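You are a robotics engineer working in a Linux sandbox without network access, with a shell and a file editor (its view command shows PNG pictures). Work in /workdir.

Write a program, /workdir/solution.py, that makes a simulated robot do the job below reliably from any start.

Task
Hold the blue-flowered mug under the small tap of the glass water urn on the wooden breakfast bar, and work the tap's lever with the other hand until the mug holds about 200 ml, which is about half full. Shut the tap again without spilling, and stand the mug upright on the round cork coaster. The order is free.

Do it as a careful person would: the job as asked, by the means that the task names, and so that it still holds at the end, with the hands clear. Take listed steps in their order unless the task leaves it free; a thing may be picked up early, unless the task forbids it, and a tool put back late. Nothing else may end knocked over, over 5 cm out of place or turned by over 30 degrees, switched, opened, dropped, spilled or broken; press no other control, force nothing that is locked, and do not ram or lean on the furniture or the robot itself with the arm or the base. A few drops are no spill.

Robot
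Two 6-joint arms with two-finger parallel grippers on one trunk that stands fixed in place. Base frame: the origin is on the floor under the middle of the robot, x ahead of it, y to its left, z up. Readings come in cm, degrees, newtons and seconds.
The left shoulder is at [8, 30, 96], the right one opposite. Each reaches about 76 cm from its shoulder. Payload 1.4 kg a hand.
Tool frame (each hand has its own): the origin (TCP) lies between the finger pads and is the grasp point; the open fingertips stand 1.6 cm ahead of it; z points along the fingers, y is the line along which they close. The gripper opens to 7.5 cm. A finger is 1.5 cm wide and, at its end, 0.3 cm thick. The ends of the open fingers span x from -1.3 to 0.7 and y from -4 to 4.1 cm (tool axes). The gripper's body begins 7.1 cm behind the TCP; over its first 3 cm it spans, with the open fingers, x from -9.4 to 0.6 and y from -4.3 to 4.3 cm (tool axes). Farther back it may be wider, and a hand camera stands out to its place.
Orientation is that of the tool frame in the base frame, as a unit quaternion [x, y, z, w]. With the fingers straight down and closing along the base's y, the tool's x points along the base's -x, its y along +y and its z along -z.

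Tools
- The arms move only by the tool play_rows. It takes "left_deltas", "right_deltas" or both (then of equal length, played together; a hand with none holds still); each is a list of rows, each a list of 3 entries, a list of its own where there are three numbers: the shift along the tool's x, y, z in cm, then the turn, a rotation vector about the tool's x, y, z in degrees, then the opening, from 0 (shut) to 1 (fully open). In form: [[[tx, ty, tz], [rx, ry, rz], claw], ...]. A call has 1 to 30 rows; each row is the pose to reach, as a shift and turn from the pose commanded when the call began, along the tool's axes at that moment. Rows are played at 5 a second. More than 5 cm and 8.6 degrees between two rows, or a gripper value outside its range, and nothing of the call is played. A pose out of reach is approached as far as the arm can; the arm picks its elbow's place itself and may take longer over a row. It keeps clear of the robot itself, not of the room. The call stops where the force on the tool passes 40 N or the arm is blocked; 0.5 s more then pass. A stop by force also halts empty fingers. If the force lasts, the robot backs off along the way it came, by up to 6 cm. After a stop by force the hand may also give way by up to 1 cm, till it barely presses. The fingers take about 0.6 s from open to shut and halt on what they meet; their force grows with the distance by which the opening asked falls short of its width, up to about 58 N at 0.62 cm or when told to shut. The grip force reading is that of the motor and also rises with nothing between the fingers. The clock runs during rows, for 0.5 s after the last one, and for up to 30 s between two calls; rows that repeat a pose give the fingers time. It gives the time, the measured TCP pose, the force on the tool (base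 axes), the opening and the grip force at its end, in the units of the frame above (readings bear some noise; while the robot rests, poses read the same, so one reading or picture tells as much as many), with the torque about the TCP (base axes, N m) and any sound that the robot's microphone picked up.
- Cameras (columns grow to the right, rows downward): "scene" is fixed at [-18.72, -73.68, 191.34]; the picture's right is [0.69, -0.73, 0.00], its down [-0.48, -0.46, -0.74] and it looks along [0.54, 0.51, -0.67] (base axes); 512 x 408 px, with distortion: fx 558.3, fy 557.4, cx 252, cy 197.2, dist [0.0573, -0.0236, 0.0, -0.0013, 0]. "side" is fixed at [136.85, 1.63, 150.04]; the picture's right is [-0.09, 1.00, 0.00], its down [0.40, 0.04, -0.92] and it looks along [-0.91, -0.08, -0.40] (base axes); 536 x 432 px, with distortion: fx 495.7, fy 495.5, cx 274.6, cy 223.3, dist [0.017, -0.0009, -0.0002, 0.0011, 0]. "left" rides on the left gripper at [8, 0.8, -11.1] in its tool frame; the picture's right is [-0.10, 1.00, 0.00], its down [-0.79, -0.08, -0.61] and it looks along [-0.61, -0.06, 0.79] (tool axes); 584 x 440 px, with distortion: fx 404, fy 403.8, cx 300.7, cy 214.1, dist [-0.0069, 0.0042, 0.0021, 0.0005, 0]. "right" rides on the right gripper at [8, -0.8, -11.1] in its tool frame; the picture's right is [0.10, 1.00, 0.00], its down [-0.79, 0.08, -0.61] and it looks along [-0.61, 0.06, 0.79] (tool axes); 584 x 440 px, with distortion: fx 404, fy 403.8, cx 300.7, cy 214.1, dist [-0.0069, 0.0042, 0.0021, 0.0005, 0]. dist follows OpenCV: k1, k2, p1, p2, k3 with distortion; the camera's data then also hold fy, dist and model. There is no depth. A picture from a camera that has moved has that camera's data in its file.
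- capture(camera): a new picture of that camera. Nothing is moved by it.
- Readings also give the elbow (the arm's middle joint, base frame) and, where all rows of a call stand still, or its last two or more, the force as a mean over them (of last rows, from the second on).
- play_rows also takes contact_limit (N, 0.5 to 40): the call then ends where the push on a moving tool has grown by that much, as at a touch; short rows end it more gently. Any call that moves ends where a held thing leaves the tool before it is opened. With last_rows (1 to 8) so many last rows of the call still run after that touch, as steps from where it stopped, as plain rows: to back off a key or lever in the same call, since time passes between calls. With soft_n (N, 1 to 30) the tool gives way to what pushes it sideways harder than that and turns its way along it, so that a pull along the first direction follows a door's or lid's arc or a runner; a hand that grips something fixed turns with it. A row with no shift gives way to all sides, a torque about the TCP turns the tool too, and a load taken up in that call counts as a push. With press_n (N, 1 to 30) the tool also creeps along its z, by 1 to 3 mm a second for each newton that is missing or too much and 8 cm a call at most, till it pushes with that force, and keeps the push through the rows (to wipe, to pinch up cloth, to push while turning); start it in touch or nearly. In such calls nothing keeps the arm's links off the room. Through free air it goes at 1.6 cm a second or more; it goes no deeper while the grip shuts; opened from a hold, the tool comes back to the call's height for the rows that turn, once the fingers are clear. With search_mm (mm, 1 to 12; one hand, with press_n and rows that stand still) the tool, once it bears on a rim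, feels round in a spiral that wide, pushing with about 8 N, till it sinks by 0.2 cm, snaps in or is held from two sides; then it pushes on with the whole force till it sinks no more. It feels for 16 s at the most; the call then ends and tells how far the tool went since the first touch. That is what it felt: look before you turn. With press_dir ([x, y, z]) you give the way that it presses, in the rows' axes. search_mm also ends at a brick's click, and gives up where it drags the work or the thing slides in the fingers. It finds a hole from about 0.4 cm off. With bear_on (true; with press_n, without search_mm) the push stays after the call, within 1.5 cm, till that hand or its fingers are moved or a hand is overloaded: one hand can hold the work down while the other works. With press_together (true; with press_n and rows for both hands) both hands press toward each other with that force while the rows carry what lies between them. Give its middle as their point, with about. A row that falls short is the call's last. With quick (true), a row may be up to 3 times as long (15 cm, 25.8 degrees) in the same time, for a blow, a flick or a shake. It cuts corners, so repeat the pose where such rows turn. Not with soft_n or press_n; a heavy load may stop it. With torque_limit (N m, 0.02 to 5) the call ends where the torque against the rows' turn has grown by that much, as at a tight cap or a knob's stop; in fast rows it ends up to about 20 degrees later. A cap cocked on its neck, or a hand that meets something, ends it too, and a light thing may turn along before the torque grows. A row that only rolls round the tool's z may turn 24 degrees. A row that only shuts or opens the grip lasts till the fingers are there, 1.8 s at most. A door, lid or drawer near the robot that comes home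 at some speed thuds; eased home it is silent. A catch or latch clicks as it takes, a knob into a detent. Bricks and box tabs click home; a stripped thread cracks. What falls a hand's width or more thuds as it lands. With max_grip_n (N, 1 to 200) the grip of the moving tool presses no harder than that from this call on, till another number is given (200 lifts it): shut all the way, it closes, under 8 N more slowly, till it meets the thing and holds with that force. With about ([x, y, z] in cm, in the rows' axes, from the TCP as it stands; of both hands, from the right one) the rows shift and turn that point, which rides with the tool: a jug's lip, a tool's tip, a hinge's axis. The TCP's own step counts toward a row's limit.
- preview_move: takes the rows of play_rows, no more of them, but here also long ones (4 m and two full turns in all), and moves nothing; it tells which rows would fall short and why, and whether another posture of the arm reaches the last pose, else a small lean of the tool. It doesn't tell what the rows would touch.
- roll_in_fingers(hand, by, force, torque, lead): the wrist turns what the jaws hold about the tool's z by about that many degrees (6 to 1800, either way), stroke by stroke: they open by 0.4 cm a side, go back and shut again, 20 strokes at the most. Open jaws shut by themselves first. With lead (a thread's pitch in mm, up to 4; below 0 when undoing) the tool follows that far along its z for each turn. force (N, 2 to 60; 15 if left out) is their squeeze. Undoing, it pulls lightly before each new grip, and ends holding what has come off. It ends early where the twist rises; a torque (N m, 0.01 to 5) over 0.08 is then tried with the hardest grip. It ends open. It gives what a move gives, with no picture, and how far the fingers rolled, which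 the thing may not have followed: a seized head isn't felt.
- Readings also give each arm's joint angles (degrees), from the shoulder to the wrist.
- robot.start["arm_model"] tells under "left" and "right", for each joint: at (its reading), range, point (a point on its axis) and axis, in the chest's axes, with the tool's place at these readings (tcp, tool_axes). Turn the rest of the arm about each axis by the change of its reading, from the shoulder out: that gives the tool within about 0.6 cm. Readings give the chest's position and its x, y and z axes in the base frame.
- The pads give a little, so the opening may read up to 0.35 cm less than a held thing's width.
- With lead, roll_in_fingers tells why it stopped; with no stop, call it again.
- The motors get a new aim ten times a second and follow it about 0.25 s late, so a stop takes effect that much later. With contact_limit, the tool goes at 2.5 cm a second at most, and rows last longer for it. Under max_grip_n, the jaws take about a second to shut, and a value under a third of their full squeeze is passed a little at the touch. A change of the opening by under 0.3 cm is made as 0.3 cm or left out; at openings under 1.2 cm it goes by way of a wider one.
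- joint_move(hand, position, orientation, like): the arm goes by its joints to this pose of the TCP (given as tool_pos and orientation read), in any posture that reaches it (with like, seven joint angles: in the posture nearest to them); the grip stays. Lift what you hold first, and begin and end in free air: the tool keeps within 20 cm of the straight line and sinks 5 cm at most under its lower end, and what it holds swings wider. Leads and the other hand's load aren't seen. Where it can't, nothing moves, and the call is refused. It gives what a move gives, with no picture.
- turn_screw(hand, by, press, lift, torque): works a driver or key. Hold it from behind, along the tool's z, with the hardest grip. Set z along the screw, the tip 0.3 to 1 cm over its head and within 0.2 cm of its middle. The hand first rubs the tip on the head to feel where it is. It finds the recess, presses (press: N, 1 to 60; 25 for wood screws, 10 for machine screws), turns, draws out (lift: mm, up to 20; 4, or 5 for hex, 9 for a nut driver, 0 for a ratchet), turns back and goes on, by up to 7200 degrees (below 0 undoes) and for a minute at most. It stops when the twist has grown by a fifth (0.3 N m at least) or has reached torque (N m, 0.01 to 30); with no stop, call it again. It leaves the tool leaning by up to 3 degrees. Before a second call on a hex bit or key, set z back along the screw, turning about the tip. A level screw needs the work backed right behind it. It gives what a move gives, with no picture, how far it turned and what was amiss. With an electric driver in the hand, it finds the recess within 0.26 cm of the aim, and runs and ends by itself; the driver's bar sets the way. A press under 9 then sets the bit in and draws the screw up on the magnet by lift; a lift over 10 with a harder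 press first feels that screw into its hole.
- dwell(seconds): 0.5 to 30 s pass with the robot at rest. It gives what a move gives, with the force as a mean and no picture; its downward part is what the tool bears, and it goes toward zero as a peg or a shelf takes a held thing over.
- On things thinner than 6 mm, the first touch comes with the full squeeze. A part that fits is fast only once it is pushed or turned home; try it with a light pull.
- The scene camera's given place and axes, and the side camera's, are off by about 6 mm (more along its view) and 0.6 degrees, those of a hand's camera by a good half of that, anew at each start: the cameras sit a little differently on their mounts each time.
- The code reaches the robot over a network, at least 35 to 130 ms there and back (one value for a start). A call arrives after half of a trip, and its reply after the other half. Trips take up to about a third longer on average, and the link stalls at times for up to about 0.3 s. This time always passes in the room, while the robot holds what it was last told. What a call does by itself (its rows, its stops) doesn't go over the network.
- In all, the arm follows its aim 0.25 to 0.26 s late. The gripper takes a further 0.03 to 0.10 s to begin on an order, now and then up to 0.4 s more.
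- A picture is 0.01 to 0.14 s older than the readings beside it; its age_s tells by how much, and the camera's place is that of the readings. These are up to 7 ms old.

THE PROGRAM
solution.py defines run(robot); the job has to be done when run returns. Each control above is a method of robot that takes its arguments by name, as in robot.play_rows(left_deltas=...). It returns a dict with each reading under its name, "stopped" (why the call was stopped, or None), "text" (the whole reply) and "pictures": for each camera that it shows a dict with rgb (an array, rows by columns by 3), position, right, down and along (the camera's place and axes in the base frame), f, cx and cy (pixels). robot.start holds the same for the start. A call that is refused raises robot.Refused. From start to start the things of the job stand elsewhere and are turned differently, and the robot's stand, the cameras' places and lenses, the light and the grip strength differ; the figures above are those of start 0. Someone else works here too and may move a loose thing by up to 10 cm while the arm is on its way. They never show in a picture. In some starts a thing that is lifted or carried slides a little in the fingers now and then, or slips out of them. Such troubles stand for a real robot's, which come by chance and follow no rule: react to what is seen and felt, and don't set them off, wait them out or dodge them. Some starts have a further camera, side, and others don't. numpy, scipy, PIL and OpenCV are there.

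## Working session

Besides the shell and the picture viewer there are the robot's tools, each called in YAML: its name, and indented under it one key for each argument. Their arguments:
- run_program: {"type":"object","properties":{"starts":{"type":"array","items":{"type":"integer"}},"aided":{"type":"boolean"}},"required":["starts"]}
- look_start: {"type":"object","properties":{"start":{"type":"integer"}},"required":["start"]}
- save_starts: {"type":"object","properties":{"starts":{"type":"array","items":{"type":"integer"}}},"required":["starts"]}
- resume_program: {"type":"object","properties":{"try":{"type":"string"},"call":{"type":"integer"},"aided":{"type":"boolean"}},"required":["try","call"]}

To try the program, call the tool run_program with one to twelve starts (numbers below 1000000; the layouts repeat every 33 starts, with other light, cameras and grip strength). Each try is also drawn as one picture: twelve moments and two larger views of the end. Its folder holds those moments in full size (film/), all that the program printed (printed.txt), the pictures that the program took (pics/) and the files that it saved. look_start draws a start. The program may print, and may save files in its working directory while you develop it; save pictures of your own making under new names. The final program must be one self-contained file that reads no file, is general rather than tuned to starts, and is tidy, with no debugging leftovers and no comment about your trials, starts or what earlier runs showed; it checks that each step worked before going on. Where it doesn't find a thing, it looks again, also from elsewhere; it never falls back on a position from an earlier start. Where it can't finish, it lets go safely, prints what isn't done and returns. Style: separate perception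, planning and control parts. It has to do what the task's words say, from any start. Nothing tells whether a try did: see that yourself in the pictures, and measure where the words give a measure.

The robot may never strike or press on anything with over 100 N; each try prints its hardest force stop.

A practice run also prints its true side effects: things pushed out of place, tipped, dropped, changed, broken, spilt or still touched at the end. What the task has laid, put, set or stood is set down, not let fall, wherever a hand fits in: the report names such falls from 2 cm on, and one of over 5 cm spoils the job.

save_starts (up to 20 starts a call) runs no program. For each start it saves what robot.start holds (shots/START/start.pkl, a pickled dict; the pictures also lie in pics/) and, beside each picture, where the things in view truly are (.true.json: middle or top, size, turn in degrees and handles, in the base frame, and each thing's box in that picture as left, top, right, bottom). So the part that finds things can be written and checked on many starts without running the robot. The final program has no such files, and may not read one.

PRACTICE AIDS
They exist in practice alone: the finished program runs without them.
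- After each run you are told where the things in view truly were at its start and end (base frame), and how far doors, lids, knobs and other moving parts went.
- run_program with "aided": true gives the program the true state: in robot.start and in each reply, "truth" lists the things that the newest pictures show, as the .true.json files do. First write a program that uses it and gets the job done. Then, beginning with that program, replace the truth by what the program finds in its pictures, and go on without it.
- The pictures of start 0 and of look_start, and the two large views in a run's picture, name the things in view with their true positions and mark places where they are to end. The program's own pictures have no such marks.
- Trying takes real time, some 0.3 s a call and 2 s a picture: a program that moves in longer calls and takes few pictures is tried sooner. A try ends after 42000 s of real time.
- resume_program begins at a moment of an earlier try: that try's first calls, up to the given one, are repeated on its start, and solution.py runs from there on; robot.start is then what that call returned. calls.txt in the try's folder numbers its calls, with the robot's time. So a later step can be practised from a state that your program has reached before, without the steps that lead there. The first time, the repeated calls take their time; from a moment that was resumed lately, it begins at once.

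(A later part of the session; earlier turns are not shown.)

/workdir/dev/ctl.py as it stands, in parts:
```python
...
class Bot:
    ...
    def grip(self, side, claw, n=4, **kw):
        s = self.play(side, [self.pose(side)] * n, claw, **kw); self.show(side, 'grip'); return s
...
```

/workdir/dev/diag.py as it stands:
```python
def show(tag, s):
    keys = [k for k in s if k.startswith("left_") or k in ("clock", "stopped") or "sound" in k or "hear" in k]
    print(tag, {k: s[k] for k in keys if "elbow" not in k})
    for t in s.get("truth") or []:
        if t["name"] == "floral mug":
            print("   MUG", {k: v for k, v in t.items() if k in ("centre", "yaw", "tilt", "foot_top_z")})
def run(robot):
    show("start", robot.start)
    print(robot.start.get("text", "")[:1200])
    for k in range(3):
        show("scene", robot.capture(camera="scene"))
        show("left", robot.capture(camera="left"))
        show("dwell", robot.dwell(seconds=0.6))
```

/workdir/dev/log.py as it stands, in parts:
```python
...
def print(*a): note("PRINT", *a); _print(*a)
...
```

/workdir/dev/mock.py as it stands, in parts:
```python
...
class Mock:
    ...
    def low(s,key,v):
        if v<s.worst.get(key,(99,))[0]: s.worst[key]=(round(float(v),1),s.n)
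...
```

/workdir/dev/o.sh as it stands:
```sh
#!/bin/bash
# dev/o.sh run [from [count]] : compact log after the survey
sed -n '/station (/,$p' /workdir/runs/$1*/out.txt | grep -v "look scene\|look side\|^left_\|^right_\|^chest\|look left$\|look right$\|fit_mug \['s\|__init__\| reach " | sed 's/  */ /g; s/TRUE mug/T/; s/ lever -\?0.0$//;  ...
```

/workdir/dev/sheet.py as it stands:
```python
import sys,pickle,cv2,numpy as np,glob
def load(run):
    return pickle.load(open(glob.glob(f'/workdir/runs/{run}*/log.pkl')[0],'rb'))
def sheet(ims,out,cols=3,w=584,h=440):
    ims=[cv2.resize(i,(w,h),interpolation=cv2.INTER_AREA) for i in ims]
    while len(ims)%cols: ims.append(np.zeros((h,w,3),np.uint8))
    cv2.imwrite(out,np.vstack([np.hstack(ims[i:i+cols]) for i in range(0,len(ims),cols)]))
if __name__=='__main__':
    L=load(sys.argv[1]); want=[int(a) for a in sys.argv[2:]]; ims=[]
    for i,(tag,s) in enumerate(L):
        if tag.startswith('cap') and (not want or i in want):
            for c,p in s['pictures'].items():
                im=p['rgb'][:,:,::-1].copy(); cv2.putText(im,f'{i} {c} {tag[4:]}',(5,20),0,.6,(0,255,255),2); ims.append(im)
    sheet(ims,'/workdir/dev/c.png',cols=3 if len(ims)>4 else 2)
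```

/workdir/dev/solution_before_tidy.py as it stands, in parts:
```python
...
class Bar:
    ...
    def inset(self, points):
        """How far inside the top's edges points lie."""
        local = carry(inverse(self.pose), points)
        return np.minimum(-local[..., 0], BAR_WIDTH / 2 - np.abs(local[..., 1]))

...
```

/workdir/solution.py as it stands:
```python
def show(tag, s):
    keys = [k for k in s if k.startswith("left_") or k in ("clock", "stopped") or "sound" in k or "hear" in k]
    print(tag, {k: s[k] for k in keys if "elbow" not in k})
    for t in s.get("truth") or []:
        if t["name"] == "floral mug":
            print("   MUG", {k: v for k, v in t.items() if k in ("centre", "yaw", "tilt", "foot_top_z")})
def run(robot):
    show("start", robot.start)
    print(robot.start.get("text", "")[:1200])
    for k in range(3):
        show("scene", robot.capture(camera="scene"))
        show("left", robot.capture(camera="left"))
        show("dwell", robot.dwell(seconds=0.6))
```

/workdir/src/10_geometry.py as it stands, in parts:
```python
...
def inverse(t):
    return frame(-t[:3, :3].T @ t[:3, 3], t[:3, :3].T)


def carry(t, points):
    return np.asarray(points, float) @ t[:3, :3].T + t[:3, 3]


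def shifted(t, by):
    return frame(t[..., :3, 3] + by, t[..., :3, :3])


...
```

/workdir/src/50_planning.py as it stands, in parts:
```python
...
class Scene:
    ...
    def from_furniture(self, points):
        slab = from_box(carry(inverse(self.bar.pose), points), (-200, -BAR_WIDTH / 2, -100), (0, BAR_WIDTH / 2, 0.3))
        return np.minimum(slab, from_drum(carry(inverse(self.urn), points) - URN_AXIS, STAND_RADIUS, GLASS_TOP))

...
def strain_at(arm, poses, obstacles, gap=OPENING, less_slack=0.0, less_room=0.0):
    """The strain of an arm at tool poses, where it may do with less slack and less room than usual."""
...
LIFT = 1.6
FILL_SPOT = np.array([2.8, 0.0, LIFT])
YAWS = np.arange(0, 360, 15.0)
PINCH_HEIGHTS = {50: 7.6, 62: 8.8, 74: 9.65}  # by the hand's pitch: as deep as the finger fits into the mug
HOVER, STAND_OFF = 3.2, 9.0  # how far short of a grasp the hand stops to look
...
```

resume_program:
  try: "runs/037_start330"
  call: 127
  aided: true

```text
start 330: the program ran to its end; ended at 213 s after 9 calls; force stops 0; side effects: mug is still touched; picture: runs/040_start330/film.png
truly, at the start (base frame, cm): floral mug middle [62.4, -31.7, 100.0], turned 22.0 degrees; cork coaster middle [69.8, 10.4, 95.3], turned -142.0 degrees; water filter urn tap middle [57.9, -13.4, 113.1], turned to 0.0 degrees (shut 0.0, open 80.0)
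truly, at the end (base frame, cm): floral mug middle [59.8, -3.5, 103.0], turned 119.0 degrees; cork coaster middle [69.8, 10.4, 95.3], turned -142.0 degrees; water filter urn tap middle [57.9, -13.3, 113.1], turned to 0.0 degrees (shut 0.0, open 80.0); water filter urn middle [69.5, -13.4, 107.5], turned -91.0 degrees
truly, parts that move: water filter urn tap turns from 0 (shut) to 80 (open) degrees: 0 at the start, 0 to 35.4 on the way, 0 at the end
ntation: [-0.042, 0.934, -0.014, 0.356]
right_contact_force: [0.7, -0.8, 1.0]
right_ft_torque: [-0.08, -0.01, -0.01]
right_finger_gap: 2.97
right_grasp_force: 0.0
right_joint angles: [-33.3, -22.1, 0.0, 102.3, 63.2, 68.4, -31.3]
right_elbow: [-0.6, -25.59, 120.51]
left joints allow a turn about the tool's z of: [100.0, -130.0]
chest position: [-0.0, -0.0, 96.01]
chest axes: [[1.0, 0.0, 0.0], [0.0, 1.0, 0.0], [0.0, 0.0, 1.0]]
scene {'stopped': None}
   MUG {'centre': [59.8, -3.6, 103.0], 'yaw': 119.0, 'tilt': 8, 'foot_top_z': [97.1, 108.9]}
left {'stopped': None}
   MUG {'centre': [59.8, -3.6, 103.0], 'yaw': 119.0, 'tilt': 8, 'foot_top_z': [97.1, 108.9]}
dwell {'stopped': None, 'clock': 210.4, 'left_tool_pos': [57.26, 1.39, 105.82], 'left_orientation': [0.385, 0.708, -0.316, 0.5], 'left_contact_force': [-9.1, 1.0, -4.8], 'left_mean force': [-8.99, 1.62, -5.25], 'left_ft_torque': [0.22, 0.06, -0.19], 'left_finger_gap': 0.79, 'left_grasp_force': 58.1, 'left_joint angles': [19.5, 29.7, 0.0, 76.6, 6.3, 51.0, -10.9]}
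   MUG {'centre': [59.8, -3.6, 103.0], 'yaw': 119.0, 'tilt': 8, 'foot_top_z': [97.1, 108.9]}
scene {'stopped': None}
   MUG {'centre': [59.8, -3.6, 103.0], 'yaw': 119.0, 'tilt': 8, 'foot_top_z': [97.1, 108.9]}
left {'stopped': None}
   MUG {'centre': [59.8, -3.6, 103.0], 'yaw': 119.0, 'tilt': 8, 'foot_top_z': [97.1, 108.9]}
dwell {'stopped': None, 'clock': 211.6, 'left_tool_pos': [57.27, 1.4, 105.82], 'left_orientation': [0.385, 0.708, -0.316, 0.5], 'left_contact_force': [-9.3, 1.4, -5.2], 'left_mean force': [-9.28, 1.51, -5.22], 'left_ft_torque': [0.21, 0.01, -0.17], 'left_finger_gap': 0.79, 'left_grasp_force': 57.7, 'left_joint angles': [19.5, 29.7, 0.0, 76.6, 6.3, 51.0, -10.9]}
   MUG {'centre': [59.8, -3.5, 103.0], 'yaw': 119.0, 'tilt': 8, 'foot_top_z': [97.1, 108.9]}
scene {'stopped': None}
   MUG {'centre': [59.8, -3.5, 103.0], 'yaw': 119.0, 'tilt': 8, 'foot_top_z': [97.1, 108.9]}
left {'stopped': None}
   MUG {'centre': [59.8, -3.5, 103.0], 'yaw': 119.0, 'tilt': 8, 'foot_top_z': [97.1, 108.9]}
dwell {'stopped': None, 'clock': 212.9, 'left_tool_pos': [57.28, 1.4, 105.83], 'left_orientation': [0.385, 0.708, -0.316, 0.5], 'left_contact_force': [-8.8, 1.7, -5.1], 'left_mean force': [-8.95, 1.62, -5.35], 'left_ft_torque': [0.21, 0.02, -0.17], 'left_finger_gap': 0.79, 'left_grasp_force': 58.6, 'left_joint angles': [19.5, 29.7, 0.0, 76.5, 6.3, 51.0, -10.9]}
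   MUG {'centre': [59.8, -3.5, 103.0], 'yaw': 119.0, 'tilt': 8, 'foot_top_z': [97.1, 108.9]}
```

```bash
cd /workdir && cp dev/solution_037.py solution.py && head -c 700 runs/040_start330/printed.txt; echo; ls runs/040_start330/pics | grep png; python3 - <<'EOF'
import sys,glob,cv2,json,numpy as np,pickle
sys.path.insert(0,'dev')
from sheet import sheet,load
L=load('039')
for t in L[0][1]['truth']: print(t)
for i in (113,115,117):
    p=L[i][1]['pictures']['left']; print(i,p['position'],p['right'],p['along'])
for tag,s in L:
    for t in s.get('truth') or []:
        if t['name']=='water filter urn': u=t
print(u)
d='runs/040_start330/pics/'
ims=[]
for n in sorted(glob.glob(d+'*.png'))[:2]:
    im=cv2.imread(n)
    if 'scene' in n: im=cv2.resize(im[90:210,200:360],None,fx=5,fy=5,interpolation=cv2.INTER_CUBIC)
    cv2.putText(im,n[-14:],(5,20),0,.7,(0,255,255),2); ims.append(im)
sheet(ims,'dev/c.png',cols=2,w=800,h=600)
EOF
```

```text
start {'stopped': None, 'clock': 209.1, 'left_tool_pos': [57.26, 1.38, 105.82], 'left_orientation': [0.385, 0.708, -0.316, 0.5], 'left_contact_force': [-9.1, 1.3, -5.5], 'left_ft_torque': [0.19, 0.11, -0.18], 'left_finger_gap': 0.79, 'left_grasp_force': 57.9, 'left_joint angles': [19.5, 29.7, 0.0, 76.6, 6.3, 51.0, -10.9]}
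   MUG {'centre': [59.8, -3.6, 103.0], 'yaw': 119.0, 'tilt': 8, 'foot_top_z': [97.1, 108.9]}
clock: 209.1
left_tool_pos: [57.26, 1.38, 105.82]
left_orientation: [0.385, 0.708, -0.316, 0.5]
left_contact_force: [-9.1, 1.3, -5.5]
left_ft_torque: [0.19, 0.11, -0.18]
left_finger_gap: 0.79
left_grasp_force: 57.9
left_joint angles: [19.5, 29.7, 0.0, 76.6, 6.3, 51.0, -10.9]
left_el
153_scene.png
154_left.png
156_scene.png
157_left.png
159_scene.png
160_left.png
{'name': 'floral mug', 'centre': [62.4, -31.7, 100.0], 'size': [12.4, 8.4, 10.0], 'yaw': 22.0, 'tilt': 0, 'foot_top_z': [95.0, 105.0]}
{'name': 'cork coaster', 'centre': [69.8, 10.4, 95.3], 'size': [9.6, 9.1, 0.7], 'yaw': -142.0, 'tilt': 0, 'foot_top_z': [95.0, 95.7]}
{'name': 'water filter urn tap', 'centre': [57.9, -13.4, 113.1], 'handles': [[56.0, -13.4, 113.4]], 'moves': 'turns', 'axis': [0.0, 0.0, 1.0], 'pivot': [59.5, -13.4, 112.0], 'now': 0.0, 'shut_open': [0.0, 80.0]}
113 [51.72 10.75 99.73] [0.9605 0.2762 0.035 ] [ 0.2535 -0.9195  0.3004]
115 [51.15 13.47 99.81] [0.8983 0.4377 0.04  ] [ 0.4051 -0.8599  0.3106]
117 [ 53.35  16.08 100.03] [0.8573 0.5124 0.0495] [ 0.4732 -0.8223  0.316 ]
{'name': 'water filter urn', 'centre': [69.5, -13.4, 107.5], 'size': [20.0, 24.9, 25.0], 'yaw': -90.0, 'tilt': 0, 'foot_top_z': [95.0, 120.0]}
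```

View /workdir/dev/c.png

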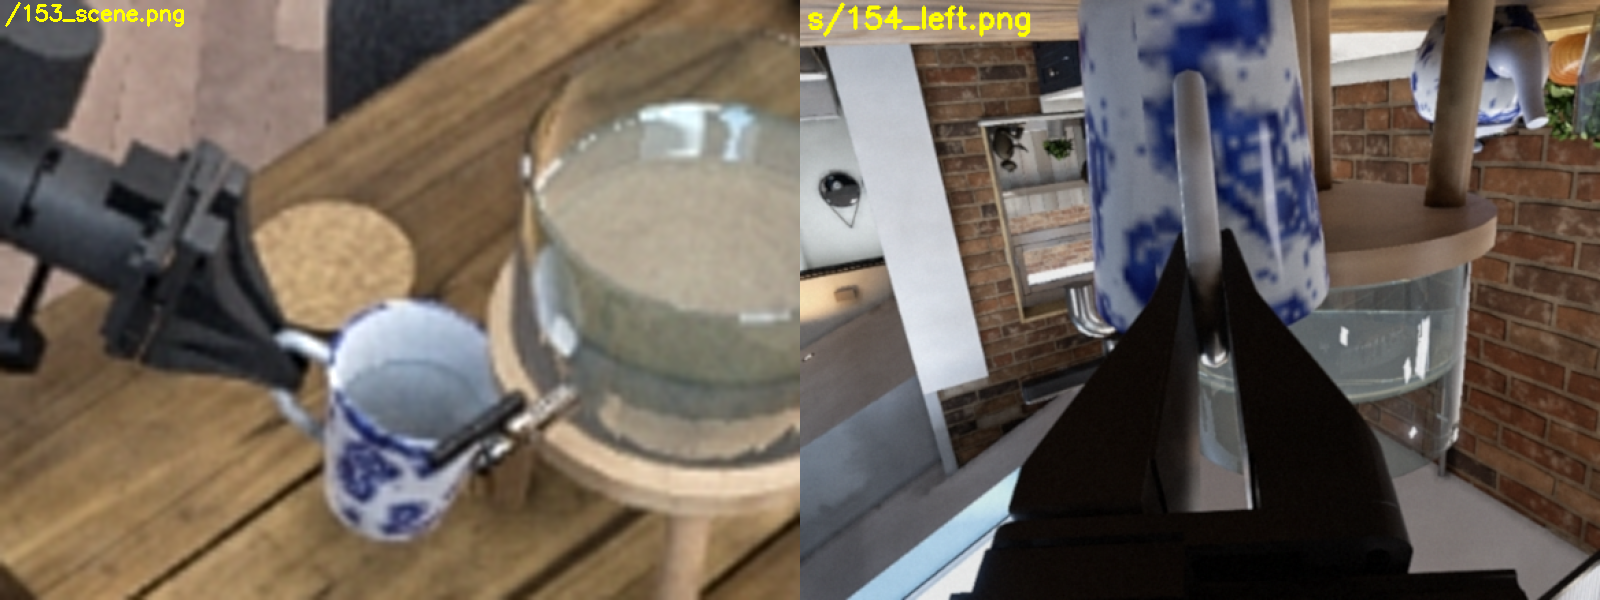

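```bash
cd /workdir && cp dev/diag.py solution.py && sed -n '1,/station (/p' runs/039_start330/out.txt | tail -12 | cut -c1-220; bash dev/o.sh 039 1 75 | grep -v pattern
```

```text
   fit_mug ['left'] [ 0.    0.   -0.5  -0.01 -0.19] 0.88 22 1.0 8.0
   fit_mug ['right'] [-0.   -0.   -0.04  0.   -0.01] 1.0 14 0.0 0.0
   fit_mug ['left'] [-0.   -0.   -1.55  0.81  0.04] 0.88 88 1.0 48.0
   fit_mug ['right'] [-0.   -0.   -0.04  0.15  0.01] 1.0 13 1.0 1.0
   fit_mug ['left'] [ 0.  0. -0. -0. -0.] 0.0 0 0.0 0.0
   fit_mug ['right'] [ 0.   -0.   -0.45  0.32  0.27] 0.93 88 1.0 48.0
   fit_mug ['left'] [ 0.  0. -0. -0. -0.] 0.0 0 0.0 0.0
   fit_mug ['right'] [-0.   -0.   -0.1   0.05 -0.03] 1.0 13 0.0 0.0
   fit_mug ['scene'] [ 0.    0.   -0.11 -0.58  0.03] 0.73 88 1.0 48.0
   fit_mug ['side'] [ 0.    0.   -0.4  -0.66  0.08] 0.83 88 1.0 48.0
   handle 22.0 0.71 -0.43
   station (1.8219847839703285, Station(grip=Grip(side='left', pitch=65, flank=0, heading=180.0), yaw=-70.0, pitch=80, angle=35))
 station (1.8219847839703285, Station(grip='left', pitch=65, flank=0, heading=180.0), yaw=-70.0, pitch=80, angle=35))
 legs 248 [('r', 50, 1, 330, [54.0, 1.0], 97), ('l', 65, 0, 180, [58.0, -13.0], 112)]
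#25 [41.6] pick_up 'right', pitch=50, flank=1, heading=330.0)
 #28 [49.5] look right T [60.55 -32.45 95. ] yaw 22.0 tilt 0
 fit_mug ['right'] [-0. -0. -0.2 0.21 0.15] 0.71 56 1.0 42.0
 fit_mug ['right'] [-0. -0. -0.01 0.01 0.02] 0.7 56 1.0 42.0
 handle 2.0 0.41 -0.22
 #30 [49.5] sight [61.87 -31.43 95.19] yaw 24 tilt 0.0
 #32 [51.6] look right T [60.55 -32.45 95. ] yaw 22.0 tilt 0
 fit_mug ['right'] [0. -0. -0.09 -0.23 0.03] 0.81 39 1.0 29.0
 #32 [51.6] sight [61.88 -31.67 95.22] yaw 24 tilt 0.0
 #34 [55.4] fingers right 0.0 gap 1.0 F [-2.1, 1.0, 2.3] off [-0.09 -0.08 0.04]
 #35 [55.4] look right T [60.46 -32.48 95.1 ] yaw 23.0 tilt 1
 fit_mug ['right'] [0.03 -1.65 0.17 -0.13 -0.06] 0.94 37 1.0 39.0
 #37 [57.5] look right T [60.76 -32.48 96.3 ] yaw 23.0 tilt 0
 #37 [57.5] check_hold [62.29 -31.58 96.35] yaw 24 tilt 1.3 in hand [0.48 -0.06 -0.11] [-0.07 -1.99 -0.28]
#37 [57.5] carry_along
 #39 [61.3] look right T [54.19 -25.41 96.8 ] yaw 45.0 tilt 1
 #39 [61.3] check_hold [55.52 -24.45 96.75] yaw 48 tilt 0.5 in hand [0.5 -0.11 -0.1 ] [-0.12 -1.97 0.28]
 #41 [65.2] look right T [49.65 -17.21 96.8 ] yaw 65.0 tilt 1
 #41 [65.2] check_hold [50.97 -16.35 96.76] yaw 68 tilt 0.3 in hand [0.53 -0.15 -0.11] [-0.22 -2.08 0.57]
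 #43 [69.0] look right T [49.45 -6.67 96.6 ] yaw 80.0 tilt 2
 #43 [69.0] check_hold [50.66 -5.74 96.69] yaw 83 tilt 0.6 in hand [0.5 -0.15 -0.11] [-0.15 -1.96 0.74]
 #45 [72.5] look right T [52.97 0.21 96.5 ] yaw 95.0 tilt 2
 #45 [72.5] check_hold [54.25 1.08 96.69] yaw 97 tilt 0.5 in hand [0.51 -0.15 -0.14] [-0.17 -2.01 0.77]
#46 [73.5] set_down
 #49 [78.5] fingers right 4.4 gap 4.4 F [1.2, 0.5, 0.1] off [-0.22 0.08 0.28]
 #51 [81.8] look right T [53.04 0.1 95. ] yaw 94.0 tilt 0
 fit_mug ['right'] [-0. -0. -0.56 0.24 0.17] 0.76 56 1.0 42.0
 fit_mug ['right'] [-0. -0. -0.02 0.01 0. ] 0.77 55 1.0 42.0
 handle 0.0 0.26 0.07
 #53 [81.8] sight [54.32 0.54 95.39] yaw 97 tilt 0.0
 legs 83 [('l', 65, 0, 180, [58.0, -13.0], 112)]
#53 [81.8] pick_up 'left', pitch=65, flank=0, heading=180.0)
 #56 [91.4] look left T [53.04 0.1 95. ] yaw 94.0 tilt 0
 fit_mug ['left'] [-0. 0. 0.94 1.28 -0.45] 0.77 75 1.0 48.0
 fit_mug ['left'] [-0. 0. 0. 0. -0.] 0.77 75 1.0 48.0
 handle -3.0 0.66 -0.03
 #58 [91.4] sight [52.94 1.31 94.94] yaw 94 tilt 0.0
 #60 [93.6] look left T [53.04 0.1 95. ] yaw 94.0 tilt 0
 fit_mug ['left'] [0. 0. -0.05 -0.04 -0.02] 0.66 65 1.0 42.0
 #60 [93.6] sight [52.98 1.27 94.92] yaw 94 tilt 0.0
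 #64 [98.7] fingers left 0.0 gap 0.71 F [3.7, -1.4, -0.1] off [0.08 0.05 0.17]
 #65 [98.7] look left T [53.04 0.1 95. ] yaw 94.0 tilt 0
 fit_mug ['left'] [0. 0. 0.19 -0.12 0.07] 0.61 70 1.0 38.0
 #67 [100.8] look left T [52.84 0.1 96.6 ] yaw 94.0 tilt 0
 #67 [100.8] check_hold [52.9 1.67 96.33] yaw 94 tilt 0.9 in hand [0.2 -0.03 -0.16] [-0.1 -0.5 -0.15]
#67 [100.8] carry_along
 #69 [104.3] look left T [54.34 -7.19 97. ] yaw 97.0 tilt 1
 #69 [104.3] check_hold [54.23 -6. 96.81] yaw 96 tilt 0.3 in hand [0.22 0.02 -0.18] [0.04 -0.69 -0.46]
 #71 [107.8] look left T [58.22 -13.87 96.7 ] yaw 111.0 tilt 2
 #71 [107.8] check_hold [57.88 -12.56 96.42] yaw 111 tilt 2.4 in hand [0.56 -0.05 -0.45] [-0.01 -3.22 0.12]
#74 [110.7] inspect
 #75 [110.7] look left T [58.18 -14.08 96.5 ] yaw 110.0 tilt 1
 #75 [110.7] check_hold [58.05 -12.87 96.41] yaw 111 tilt 0.2 in hand [0.56 -0.12 -0.43] [-0.17 -3.12 0.59]
 #77 [115.1] look right T [58.18 -14.08 96.5 ] yaw 110.0 tilt 1
 fit_urn ['right'] [-0.08 -0.38 -0.54 0.1 ] 0.61 101
 fit_mug ['right'] [-2.28 -0.39 -0.4 -0.88 1.06] 0.95 75 1.0 45.0
 #79 [116.5] look right T [57.58 -13.58 96.4 ] yaw 110.0 tilt 1
 fit_urn ['right'] [0.06 -0.06 -0.02 -0.06] 0.61 101
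 fit_mug ['right'] [-2.03 -0.27 -0.53 -0.73 0.98] 0.93 76 1.0 44.0
 lever 8 0.76 0.89
 water [] lowest [1.75]
 #79 [116.5] inspect (0, None) expected 0 dose 0 urn [61.26 -12.3 95.03] yaw -180 tilt 0.0
#79 [116.5] pour 100.0
#79 [116.5] take_lever
```

resume_program:
  try: "runs/037_start330"
  call: 124
  aided: true

```text
start 330: the program ran to its end; ended at 207 s after 9 calls; force stops 0; side effects: mug is still touched; picture: runs/041_start330/film.png
truly, at the start (base frame, cm): floral mug middle [62.4, -31.7, 100.0], turned 22.0 degrees; cork coaster middle [69.8, 10.4, 95.3], turned -142.0 degrees; water filter urn tap middle [57.9, -13.4, 113.1], turned to 0.0 degrees (shut 0.0, open 80.0)
truly, at the end (base frame, cm): floral mug middle [56.6, -10.4, 102.4], turned 111.0 degrees; cork coaster middle [69.8, 10.4, 95.3], turned -142.0 degrees; water filter urn tap middle [57.9, -13.3, 113.1], turned to -0.0 degrees (shut 0.0, open 80.0); water filter urn middle [69.5, -13.4, 107.5], turned -91.0 degrees
truly, parts that move: water filter urn tap turns from 0 (shut) to 80 (open) degrees: 0 at the start, 0 to 35.4 on the way, -0 at the end
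 -0.015, 0.356]
right_contact_force: [0.7, -1.1, 1.7]
right_ft_torque: [-0.07, 0.0, 0.03]
right_finger_gap: 2.97
right_grasp_force: 0.0
right_joint angles: [-33.3, -22.1, 0.0, 102.3, 63.2, 68.4, -31.3]
right_elbow: [-0.6, -25.69, 120.51]
right joints allow a turn about the tool's z of: [160.0, -90.0]
chest position: [0.01, -0.0, 96.01]
chest axes: [[1.0, 0.0, -0.0001], [0.0, 1.0, 0.0], [0.0001, 0.0, 1.0]]
scene {'stopped': None}
   MUG {'centre': [56.6, -10.4, 102.4], 'yaw': 111.0, 'tilt': 8, 'foot_top_z': [96.5, 108.3]}
left {'stopped': None}
   MUG {'centre': [56.6, -10.4, 102.4], 'yaw': 111.0, 'tilt': 8, 'foot_top_z': [96.5, 108.3]}
dwell {'stopped': None, 'clock': 204.6, 'left_tool_pos': [54.37, -5.13, 105.37], 'left_orientation': [0.46, 0.663, -0.357, 0.471], 'left_contact_force': [4.4, -3.0, -3.3], 'left_mean force': [4.48, -2.38, -3.75], 'left_ft_torque': [0.26, 0.15, -0.03], 'left_finger_gap': 0.78, 'left_grasp_force': 58.1, 'left_joint angles': [25.8, 34.4, 0.0, 69.7, 10.3, 46.6, -15.0]}
   MUG {'centre': [56.6, -10.4, 102.4], 'yaw': 111.0, 'tilt': 8, 'foot_top_z': [96.5, 108.3]}
scene {'stopped': None}
   MUG {'centre': [56.6, -10.4, 102.4], 'yaw': 111.0, 'tilt': 8, 'foot_top_z': [96.5, 108.3]}
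left {'stopped': None}
   MUG {'centre': [56.6, -10.4, 102.4], 'yaw': 111.0, 'tilt': 8, 'foot_top_z': [96.5, 108.3]}
dwell {'stopped': None, 'clock': 205.8, 'left_tool_pos': [54.37, -5.13, 105.38], 'left_orientation': [0.459, 0.663, -0.356, 0.472], 'left_contact_force': [3.6, -2.6, -3.8], 'left_mean force': [4.42, -2.68, -3.83], 'left_ft_torque': [0.23, 0.18, 0.0], 'left_finger_gap': 0.78, 'left_grasp_force': 58.0, 'left_joint angles': [25.8, 34.4, 0.0, 69.8, 10.3, 46.6, -15.0]}
   MUG {'centre': [56.6, -10.4, 102.4], 'yaw': 111.0, 'tilt': 8, 'foot_top_z': [96.5, 108.3]}
scene {'stopped': None}
   MUG {'centre': [56.6, -10.4, 102.4], 'yaw': 111.0, 'tilt': 8, 'foot_top_z': [96.5, 108.3]}
left {'stopped': None}
   MUG {'centre': [56.6, -10.4, 102.4], 'yaw': 111.0, 'tilt': 8, 'foot_top_z': [96.5, 108.3]}
dwell {'stopped': None, 'clock': 207.3, 'left_tool_pos': [54.38, -5.12, 105.38], 'left_orientation': [0.459, 0.663, -0.356, 0.472], 'left_contact_force': [4.4, -2.3, -3.8], 'left_mean force': [4.35, -2.36, -3.99], 'left_ft_torque': [0.26, 0.15, -0.02], 'left_finger_gap': 0.78, 'left_grasp_force': 58.6, 'left_joint angles': [25.8, 34.4, 0.0, 69.8, 10.3, 46.6, -15.0]}
   MUG {'centre': [56.6, -10.4, 102.4], 'yaw': 111.0, 'tilt': 8, 'foot_top_z': [96.5, 108.4]}
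```

```bash
cd /workdir && cp dev/solution_037.py solution.py && cat > dev/t80.py <<'EOF'
import glob,pickle,re,sys,numpy as np
np.set_printoptions(precision=2,suppress=True,linewidth=200,legacy="1.25")
pat=sys.argv[1:] or ['03[1-9]']
rows=[];st=[]
for d in sorted(sum((glob.glob(f'/workdir/runs/{p}_*') for p in pat),[])):
    try: L=pickle.load(open(d+'/log.pkl','rb')); txt=open(d+'/out.txt').read()
    except Exception: continue
    tap=urn=co=None
    for tag,s in L:
        for t in s.get('truth') or []:
            if t['name']=='water filter urn tap' and tap is None and abs(t['now'])<.1: tap=t
            if t['name']=='cork coaster': co=t
    piv=np.array(tap['pivot'][:2]); x=np.array(tap['handles'][0][:2])-piv; x/=np.linalg.norm(x); y=np.array([-x[1],x[0]])
    axis=piv-12.3*x
    pours=[int(a) for a in re.findall(r'#(\d+) \[[\d.]+\] pour',txt)]
    g=[]
    for i,(tag,s) in enumerate(L):
        for t in s.get('truth') or []:
            if t['name']=='floral mug':
                a=np.radians(t['yaw']); c=np.array(t['centre'][:2])-2*np.array([np.cos(a),np.sin(a)])
                loc=np.array([(c-piv)@x,(c-piv)@y]); gap=np.linalg.norm(c-axis)-14.22
                if i in pours: st.append((*loc,gap,t['centre'][2]+5-95,t['tilt']))
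                if np.linalg.norm(loc-(2.8,0))>3.5 and t['centre'][2]>100.9: g.append((gap,t['centre'][2]+5-95,t['tilt']))
    g=np.array(g); k=g[:,0].argmin()
    rows.append((g[k,0],d[-12:],g[k],np.linalg.norm(np.array(co['centre'][:2])-axis)-14.22))
    del L
for r in sorted(rows,key=lambda r:r[0])[:25]: print(r[1],'gap,rim,tilt',r[2],'coaster gap %.1f'%r[3])
print(len(rows),'runs; min gap percentiles',np.percentile([r[0] for r in rows],[0,10,25,50,75]),'coaster',min(r[3] for r in rows))
st=np.array(st); print('station x,y,gap,rim,tilt',len(st)); print(np.percentile(st,[0,5,25,50,75,95,100],axis=0))
EOF
python3 dev/t80.py
```

```text
031_start138 gap,rim,tilt [-0.63 12.1   1.  ] coaster gap 11.2
032_start151 gap,rim,tilt [-0.42 11.7   0.  ] coaster gap 16.8
036_start198 gap,rim,tilt [-0.24 12.2   4.  ] coaster gap 9.7
036_start210 gap,rim,tilt [-0.13 13.5   3.  ] coaster gap 3.9
031_start126 gap,rim,tilt [-0.06 12.2   1.  ] coaster gap 9.8
039_start330 gap,rim,tilt [ 0.03 11.9   1.  ] coaster gap 9.7
036_start222 gap,rim,tilt [ 0.05 12.8   6.  ] coaster gap 7.3
032_start146 gap,rim,tilt [ 0.08 12.2   2.  ] coaster gap 10.1
033_start161 gap,rim,tilt [ 0.11 12.5  10.  ] coaster gap 4.7
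032_start140 gap,rim,tilt [ 0.18 11.6   6.  ] coaster gap 16.3
031_start135 gap,rim,tilt [ 0.24 11.8   1.  ] coaster gap 8.1
036_start223 gap,rim,tilt [ 0.35 12.7   1.  ] coaster gap 5.7
033_start192 gap,rim,tilt [ 0.43 11.9   6.  ] coaster gap 9.8
036_start220 gap,rim,tilt [ 0.47 13.3   7.  ] coaster gap 9.2
032_start155 gap,rim,tilt [ 0.79 11.    1.  ] coaster gap 9.7
036_start216 gap,rim,tilt [ 0.85 11.6   1.  ] coaster gap 13.5
036_start218 gap,rim,tilt [ 0.91 11.8   1.  ] coaster gap 8.5
031_start137 gap,rim,tilt [ 0.97 11.7   7.  ] coaster gap 8.0
031_start139 gap,rim,tilt [ 0.98 12.1   1.  ] coaster gap 9.2
031_start109 gap,rim,tilt [ 1.1 12.   1. ] coaster gap 5.0
036_start224 gap,rim,tilt [ 1.11 12.3   1.  ] coaster gap 4.1
031_start136 gap,rim,tilt [ 1.12 12.6   2.  ] coaster gap 11.9
036_start214 gap,rim,tilt [ 1.15 12.1   2.  ] coaster gap 6.1
032_start163 gap,rim,tilt [ 1.72 12.4   2.  ] coaster gap 12.6
033_start175 gap,rim,tilt [ 1.76 11.9   1.  ] coaster gap 5.0
41 runs; min gap percentiles [-0.63 -0.06  0.24  1.11  3.06] coaster 3.9263494951463986
station x,y,gap,rim,tilt 84
[[ 1.19 -1.6  -0.72 11.3   0.  ]
 [ 1.7  -0.68 -0.21 11.4   0.  ]
 [ 2.05 -0.41  0.13 11.6   1.  ]
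 [ 2.38 -0.1   0.47 11.8   1.  ]
 [ 2.59  0.18  0.67 12.    2.  ]
 [ 2.85  0.61  0.94 12.19  4.  ]
 [ 3.16  0.84  1.24 12.4   7.  ]]
```

```bash
cd /workdir && cat dev/mocks.sh; cat dev/mock.py; grep -n "note(" src/50_planning.py src/67_tap_control.py src/65_mug_control.py
```

```text
#!/bin/bash
# mocks.sh flags... : run all layouts in two halves, show only the odd ones
cd /workdir/dev; K=$(python3 -c "import pickle;print(*sorted(pickle.load(open('scenes.pkl','rb'))))"); A=$(echo $K | tr ' ' '\n' | awk 'NR%2'); B=$(echo $K | tr ' ' '\n' | awk 'NR%2==0')
OMP_NUM_THREADS=1 python3 mock.py $A "$@" > m1.txt 2>&1 & OMP_NUM_THREADS=1 python3 mock.py $B "$@" > m2.txt 2>&1; wait
cat m1.txt m2.txt | grep -v "^The mug stands\|held thing left\|not where it was" | uniq | awk '/^[0-9]+ [0-9]+s/ { if (odd || /\(/) print; else { s=$1":"; for(i=11;i<=NF && $i !~ /{/;i++) s=s $i; all=all " " s }; odd=0; next } { print; odd=1 } END { print all }' | cut -c1-600
exec(open('/workdir/dev/lib.py').read())
import traceback
S=pickle.load(open('/workdir/dev/scenes.pkl','rb'))
Arm.friction=lambda s,q: np.zeros(6); Arm.STIFFNESS=np.full(6,1e9)
class Mock:
    class Refused(Exception): pass
    def __init__(s,k,slip=None,move=None):
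        name,bp,u,c,m=S[k]; s.start=pickle.load(open(f'/workdir/shots/{k}/start.pkl','rb')); m=m.copy(); m[2,3]=u[2,3]; c=c.copy(); c[2]=u[2,3]+.7
        s.w=Scene(Bar(bp),u,c,m); s.rig=Rig(s.start); s.T={x:read_pose(s.start,x) for x in SIDES}; s.gap={x:7.5 for x in SIDES}
        s.clock=0; s.held=None; s.lever=None; s.angle=0; s.water=0; s.n=0; s.pics=0; s.worst={}; s.grips=[]; s.slip=slip; s.move=move; s.carried=0
    def reading(s,why=None):
        r=dict(clock=s.clock,stopped=why)
        for x in SIDES: r[x+'_tool_pos']=s.T[x][:3,3]; r[x+'_orientation']=Rotation.from_matrix(s.T[x][:3,:3]).as_quat(); r[x+'_finger_gap']=s.gap[x]; r[x+'_ft_torque']=[0,0,.6]
        return r
    def tick(s,dt): s.clock+=dt; s.water+=0.3*max(0,s.angle-3)*dt
    def low(s,key,v):
        if v<s.worst.get(key,(99,))[0]: s.worst[key]=(round(float(v),1),s.n)
    def play_rows(s,**kw):
        s.n+=1; T0=dict(s.T); rows={k.split('_')[0]:v for k,v in kw.items()}
        for i in range(len(next(iter(rows.values())))):
            for x,r in rows.items():
                T=T0[x]@nudge(np.r_[r[i][1],r[i][0]]); f,a=apart(T,s.T[x]); assert f<=5 and a<=8.6 and len(r)<=30; s.T[x]=T; g=r[i][2]*7.5
                if g==0 and s.gap[x]>1:
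                    p=carry(inverse(s.w.mug),T[:3,3]); q=carry(inverse(s.w.urn),T[:3,3]); s.gap[x]=0
                    if np.linalg.norm(p-(6.3,0,6.8))<1 or (abs(np.hypot(*p[:2])-3.7)<.6 and 7.2<p[2]<10.2): s.held=(x,inverse(T)@s.w.mug); s.gap[x]=.7; s.grips.append(x[0]+('H' if p[0]>5 else 'R'))
                    elif np.linalg.norm(q-(3.3,0,18.4))<1.5: s.lever=x; s.gap[x]=.78
                elif g>0:
                    s.gap[x]=g
                    if s.held and s.held[0]==x: s.held=None; s.drop()
                    if s.lever==x: s.lever=None
                if s.held and s.held[0]==x:
                    s.w.mug=T@s.held[1]; s.carried+=1; s.low('inset',s.w.bar.inset(s.w.mug[:3,3])); s.low('mug-urn',s.w.from_furniture(s.w.mug[:3,3]+9*UP)-4.2)
                    if s.carried==s.slip or s.water>s.wslip:
                        s.wslip=1e9; s.w.mug=s.w.mug@frame(s.jit[:3],turn(2,s.jit[3]))
                    if s.carried==s.slip or s.wslip==1e9:
                        s.wslip=2e9
                        s.held=None; s.gap[x]=0; s.drop(); return s.reading('the held thing left the tool')
                if s.lever==x: s.angle=max(0,wrap(bearing(T[:3,2])-bearing(-s.w.urn[:3,0])))
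                if s.move is not None and s.surveyed and np.linalg.norm(T[:3,3]-s.w.mug[:3,3]-5*UP)<14: s.w.mug=shifted(s.w.mug,s.move); s.move=None
            B={x:s.rig.arms[x].balls(s.rig.arms[x].joints(s.T[x]),s.gap[x]) for x in SIDES}
            for x in rows:
                c,r=B[x]; s.low('furn',(s.w.from_furniture(c)-r).min()); s.low('arms',(from_balls(*B[other(x)])(c)-r).min()); s.low('slack',s.rig.arms[x].slack(s.rig.arms[x].joints(s.T[x])))
                s.low('tap',(s.w.from_tap(c)-r)[6 if np.linalg.norm(carry(inverse(s.w.urn),s.T[x][:3,3])-(3.3,0,18.4))<6 else 0:].min())
                s.low('mug',(s.w.from_mug(c)-r)[6 if np.linalg.norm(s.T[x][:3,3]-s.w.mug[:3,3]-8*UP)<10 else 0:].min())
            s.tick(.2)
        s.tick(.6); return s.reading()
    def drop(s):
        m=s.w.mug; s.w.mug=frame((*m[:2,3],s.w.urn[2,3]+.7*(np.linalg.norm((m[:3,3]-s.w.coaster)[:2])<5)),turn(2,bearing(m[:3,0])))
    def capture(s,camera):
        s.pics+=1; p=dict(s.start['pictures'][camera]); p['rgb']=p['rgb'][:16,:16]
        if camera in SIDES:
            C=s.T[camera]@s.rig.seats[camera]; p.update(position=C[:3,3],right=C[:3,0],down=C[:3,1],along=C[:3,2])
        return dict(pictures={camera:p})
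def survey(body):
    raise_hands(body); tour(body,FIRST_TOUR); w=M.w; body.scene=Scene(w.bar,w.urn,w.coaster.copy(),w.mug.copy()); M.surveyed=True
def fit_mug(v,pose,**k): return M.w.mug.copy() if apart(pose,M.w.mug)[0]<3 else None
with_handle=lambda v,pose,trust=0: M.w.mug.copy()
find_mug=lambda v,bar: M.w.mug.copy()
fit_urn=lambda v,pose,**k: M.w.urn
lever_angle=lambda v,u: M.angle*(M.angle>3)
water_in=lambda v,p: M.water if M.water>35 else None
fit_coaster=lambda v,p,s=0: M.w.coaster.copy() if np.linalg.norm((p-M.w.coaster)[:2])<3 else None
find_coaster=lambda v,bar: M.w.coaster.copy()
find_urn=lambda v,bar: M.w.urn
class Pattern:
    def __init__(s,v,m): pass
    def follow(s,v,m,t): return M.w.mug.copy() if apart(m,M.w.mug)[0]<1 else None
args=[a for a in sys.argv[1:] if a[0]!='-']; VERBOSE[0]='-v' in sys.argv; rng=np.random.default_rng(len(sys.argv))
for k in [int(a) for a in args] or sorted(S):
    M=Mock(k); M.surveyed=False; t0=time.time()
    rng=np.random.default_rng([k,int(os.environ.get('SEED',0))])
    M.wslip=40 if '-t' in sys.argv else 185 if '-u' in sys.argv else 2e9; M.jit=rng.uniform(-1,1,4)*(1.2,1.2,0,8)
    if '-s' in sys.argv: M.slip=int(rng.integers(10,170))
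    if '-m' in sys.argv:
        while True:
            d=rng.uniform(6,10)*level(rng.uniform(0,360)); p=M.w.mug[:3,3]+d
            if M.w.bar.inset(p)>4 and M.w.from_furniture(p+20*UP)>8: M.move=d; break
    try: run(M)
    except Exception: traceback.print_exc()
    print(k,f'{M.clock:.0f}s calls {M.n} pics {M.pics} water {M.water:.0f} off {np.linalg.norm((M.w.mug[:3,3]-M.w.coaster)[:2]):.1f}',' '.join(M.grips),{a:(b if b[0]<1 else b[0]) for a,b in M.worst.items()},f'{time.time()-t0:.0f}')
src/50_planning.py:197:    note("   station", best)
src/50_planning.py:278:        note("   legs", round(far[goals].min()), [(lambda k, h, p, y: (self.grips[k[0]].side[0], self.grips[k[0]].pitch, self.grips[k[0]].flank, int(YAWS[h[0]]), self.places[p[-1], :2].round().tolist(), round(wrap(self.yaws[y[-1]]))))(*np.unravel_index(leg, self.held.shape)) for leg in legs])
```

```bash
cd /workdir && cat > dev/t81.py <<'EOF'
import glob,pickle,re,sys,numpy as np
np.set_printoptions(precision=2,suppress=True,linewidth=200,legacy="1.25")
for d in sorted(glob.glob('/workdir/runs/0[23]*_*')):
    try: txt=open(d+'/out.txt').read()
    except Exception: continue
    stops=[int(a) for a in re.findall(r'STOP (\d+) .*blocked',txt)]
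    if not stops: continue
    L=pickle.load(open(d+'/log.pkl','rb')); tap=None
    for tag,s in L:
        for t in s.get('truth') or []:
            if t['name']=='water filter urn tap' and tap is None and abs(t['now'])<.1: tap=t
    if tap is None: continue
    piv=np.array(tap['pivot'][:2]); x=np.array(tap['handles'][0][:2])-piv; x/=np.linalg.norm(x); axis=piv-12.3*x
    for i in stops:
        s=L[i][1]; side='left' if 'left' in s['stopped'] else 'right'
        m=[t for t in s.get('truth') or [] if t['name']=='floral mug']
        if m:
            t=m[0]; a=np.radians(t['yaw']); c=np.array(t['centre'][:2])-2*np.array([np.cos(a),np.sin(a)])
            print(d[-13:],i,s['stopped'][:34],'gap %.1f rim %.1f tilt %d'%(np.linalg.norm(c-axis)-14.22,t['centre'][2]-90,t['tilt']),'pos',s[side+'_tool_pos'],'F',s[side+'_contact_force'],'fg',s[side+'_finger_gap'])
    del L
EOF
python3 dev/t81.py; grep -n "FILL_SPOT" src/*.py; grep -n -B3 -A3 "from_furniture(self.places" src/50_planning.py
```

```text
s/023_start68 20 stopped in row 8 (right hand): the gap 9.7 rim 10.1 tilt 2 pos [59.8, -34.79, 101.81] F [-0.5, 0.1, 1.8] fg 4.38
/029_start107 222 stopped in row 2 (left hand): the  gap 15.9 rim 10.8 tilt 1 pos [67.46, 13.91, 103.49] F [-1.6, -0.4, -1.3] fg 0.74
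/032_start140 314 stopped in row 2 (left hand): the  gap 15.9 rim 10.8 tilt 1 pos [69.09, 14.47, 103.73] F [-2.4, 0.0, -1.1] fg 0.73
/033_start173 225 stopped in row 2 (left hand): the  gap 16.5 rim 10.8 tilt 1 pos [69.93, 15.13, 103.63] F [-1.6, 1.2, -0.1] fg 0.74
/033_start175 158 stopped in row 7 (right hand): the gap -0.5 rim 10.0 tilt 0 pos [51.8, 13.52, 102.88] F [-2.6, -0.8, -1.0] fg 0.8
/033_start186 161 stopped in row 10 (right hand): th gap 1.6 rim 10.2 tilt 2 pos [60.12, -10.96, 103.09] F [-1.0, -0.8, -1.0] fg 0.78
src/50_planning.py:122:FILL_SPOT = np.array([2.8, 0.0, LIFT])
src/50_planning.py:169:        return urn @ frame(FILL_SPOT, turn(2, self.yaw))
src/50_planning.py:212:        places = carry(scene.urn, grid(FILL_SPOT[0] + 3.5 * np.arange(-8, 6), 3.5 * np.arange(-10, 11))).reshape(-1, 3)
src/67_tap_control.py:42:                error = (carry(urn, FILL_SPOT) - carry(mug, MUG_HEIGHT * UP)) * (1, 1, 0)
240-        inset = scene.bar.inset(self.places)
241-        carrying = 1 + strain_at(arm, shifted(grasps, LIFT * UP), obstacles, 1.0) + np.maximum(0, 5 - inset)[:, None] ** 2 / 2
242-        if grip.flank:
243:            carrying += 3 * (scene.from_furniture(self.places + 9 * UP) < 7.5)[:, None]
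244-        approach = np.array([grasps, grip.short_of(grasps, HOVER), grip.short_of(grasps, STAND_OFF)])
245-        changing = np.array([strain_at(arm, poses, obstacles) for poses in approach]).max(0)
246-        last_resort = 20 + strain_at(arm, approach[:, 0], obstacles, less_slack=np.array([[4], [4], [20]]), less_room=1.0)
```

```bash
cd /workdir && cp -r src dev/src_037 && cat dev/lib.py | head -20 && python3 - <<'EOF'
def sub(path, old, new):
    s = open(path).read()
    assert s.count(old) == 1, (path, old, s.count(old))
    open(path, "w").write(s.replace(old, new))
sub("dev/mock.py", "s.low('mug-urn',s.w.from_furniture(s.w.mug[:3,3]+9*UP)-4.2)",
    "s.low('mug-urn',s.w.from_furniture(s.w.mug[:3,3]+9*UP)-4.2 if np.linalg.norm(carry(inverse(s.w.urn),s.w.mug[:3,3])-FILL_SPOT)>4 else 9)")
EOF
bash dev/mocks.sh; grep -ho "'mug-urn': (\?[-0-9.]*" dev/m1.txt dev/m2.txt | sed 's/.*[ (]//' | sort -n | tr '\n' ' '; echo; grep -ho "'inset': (\?[-0-9.]*" dev/m1.txt dev/m2.txt | sed 's/.*[ (]//' | sort -n | tr '\n' ' '; cat dev/m1.txt dev/m2.txt > dev/m_before.txt
```

```text
import glob,sys,pickle,json,time
sys.path.insert(0,'/workdir/dev')
for f in sorted(glob.glob('/workdir/src/*.py')): exec(compile(open(f).read(),f,'exec'))
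VERBOSE=[False]
def note(*a):
    if VERBOSE[0]: print(*a)
from sheet import load,sheet
np.set_printoptions(precision=2,suppress=True,linewidth=170)
def tool_of(s,side): return frame(s[side+'_tool_pos'],Rotation.from_quat(s[side+'_orientation']).as_matrix())
def last(L,i): return next(s for _,s in L[i::-1] if 'clock' in s and 'left_tool_pos' in s)
def truth(L,i=None): return {t['name']:t for _,s in L[:None if i is None else i+1] for t in s.get('truth') or []}
def views_of(L,idx,rig):
    V=[]
    for i in idx:
        s=L[i][1]
        for c,p in s['pictures'].items():
            if i==0 and c in SIDES: continue
            v=rig.view(c,p,last(L,i).get(c+'_finger_gap')); v.i=i; V.append(v)
    return V
def circ(c, r, z, n=90):
30 185s calls 68 pics 48 water 200 off 0.0 rH lH {'furn': 3.3, 'arms': 2.9, 'slack': 10.9, 'tap': 3.0, 'mug': (-0.1, 1), 'inset': 3.3, 'mug-urn': 1.6} 6
 0:rRlH 2:rHlH 4:rHlH 6:rHlH 8:rRrHlH 10:rRlRrHlH 12:rRrRlH 14:rHlH 16:rRrRlH 18:rRlHrHlH 20:rHlH 22:lH 27:rRrHlH 1:rRlH 3:rHlH 5:rRlH 7:rHlH 9:rRrHlH 11:rRrHlH 13:lH 15:rRrHlH 17:rRlH 19:rRrHlH 21:rRlHrHlH 23:rRrHlH 29:rRrHlH 31:rRrHlH
1.6 1.6 1.6 1.6 1.6 1.6 1.6 1.6 1.6 1.6 1.6 1.6 1.6 1.6 1.6 1.6 1.6 1.6 1.6 1.6 1.7 1.7 1.7 1.7 1.7 2.4 4.2 4.2 
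2.2 2.5 3.3 3.5 3.8 3.9 3.9 3.9 4.0 4.1 4.1 4.1 4.2 4.5 4.8 4.8 5.1 5.5 5.5 5.9 6.0 6.3 6.5 6.8 6.8 7.2 9.0 9.2 
```

```bash
cd /workdir && python3 - <<'EOF'
def sub(path, old, new):
    s = open(path).read()
    assert s.count(old) == 1, (path, old, s.count(old))
    open(path, "w").write(s.replace(old, new))
sub("src/50_planning.py", "FILL_SPOT = np.array([2.8, 0.0, LIFT])", "FILL_SPOT = np.array([3.3, 0.0, LIFT])")
sub("src/50_planning.py", """        inset = scene.bar.inset(self.places)
        carrying = 1 + strain_at(arm, shifted(grasps, LIFT * UP), obstacles, 1.0) + np.maximum(0, 5 - inset)[:, None] ** 2 / 2
        if grip.flank:
            carrying += 3 * (scene.from_furniture(self.places + 9 * UP) < 7.5)[:, None]
""", """        inset, off_stand = scene.bar.inset(self.places), scene.from_furniture(self.places + MUG_HEIGHT * UP) - MUG_RIM
        hazard = np.maximum(0, 5 - inset) ** 2 / 2 + np.maximum(0, STAND_BERTH - off_stand) ** 2
        hazard += 3 * (off_stand < 3.3) * (grip.flank != 0)  # the free handle could strike a leg
        carrying = 1 + strain_at(arm, shifted(grasps, LIFT * UP), obstacles, 1.0) + hazard[:, None]
""")
sub("src/50_planning.py", "YAWS = np.arange(0, 360, 15.0)\n", "STAND_BERTH = 4.5  # a carried mug's rim is nearly as high as the urn's stand and could catch under it\nYAWS = np.arange(0, 360, 15.0)\n")
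EOF
bash dev/mocks.sh; grep -ho "'mug-urn': (\?[-0-9.]*" dev/m1.txt dev/m2.txt | sed 's/.*[ (]//' | sort -n | tr '\n' ' '; echo; grep -ho "'inset': (\?[-0-9.]*" dev/m1.txt dev/m2.txt | sed 's/.*[ (]//' | sort -n | tr '\n' ' '; echo;  grep -ho "'slack': (\?[-0-9.]*" dev/m1.txt dev/m2.txt | sed 's/.*[ (]//' | sort -n | tr '\n' ' '; echo; grep -ho "'slack': (\?[-0-9.]*" dev/m_before.txt | sed 's/.*[ (]//' | sort -n | tr '\n' ' '
```

```text
14 194s calls 71 pics 51 water 201 off 0.0 rH lH {'furn': 3.4, 'arms': 1.9, 'slack': 11.0, 'tap': (0.5, 29), 'mug': 1.6, 'inset': 3.5, 'mug-urn': 2.1} 5
30 190s calls 70 pics 50 water 201 off 0.0 rH lH {'furn': 3.3, 'arms': 2.9, 'slack': 10.9, 'tap': 3.2, 'mug': (-0.1, 1), 'inset': 3.3, 'mug-urn': 4.3} 6
5 195s calls 71 pics 51 water 201 off 0.0 rR lH {'furn': 3.4, 'arms': 1.9, 'slack': 10.6, 'tap': (0.6, 29), 'mug': 1.5, 'inset': 3.0, 'mug-urn': 2.1} 5
 0:rRlH 2:rHlH 4:rHlH 6:rHlH 8:rRrHlH 10:rRlRrHlH 12:rRrRlH 16:rRrRlH 18:rRlHrHlH 20:rHlH 22:lH 27:rRrHlH 1:rRlH 3:rHlH 7:rHlH 9:rRrHlH 11:rRrHlH 13:lH 15:rRrHlH 17:rRlH 19:rRrHlH 21:rRlHrHlH 23:rRrHlH 29:rRrHlH 31:rRrHlH
2.1 2.1 2.1 2.1 2.1 2.1 2.1 2.2 3.9 4.0 4.1 4.3 4.3 4.3 4.3 4.3 4.4 4.4 4.4 4.4 4.4 4.4 4.4 4.4 4.5 4.5 4.6 4.7 
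1.7 2.0 2.2 2.6 2.9 3.0 3.3 3.5 3.5 3.7 3.8 3.8 3.9 4.1 4.1 4.2 4.5 4.8 4.8 5.1 5.3 5.5 5.5 6.0 6.3 6.8 9.0 9.5 
3.0 3.6 3.9 4.7 5.0 6.0 6.2 6.3 6.7 7.6 7.7 8.4 8.7 8.9 9.2 9.6 9.7 10.1 10.4 10.6 10.9 10.9 10.9 11.0 11.0 11.0 11.0 11.0 
3.0 3.6 4.7 5.0 5.0 5.9 6.0 6.7 7.5 7.6 7.7 8.4 8.6 8.7 9.7 9.7 10.0 10.4 10.9 10.9 10.9 11.0 11.0 11.0 11.0 11.0 11.0 11.0 
```

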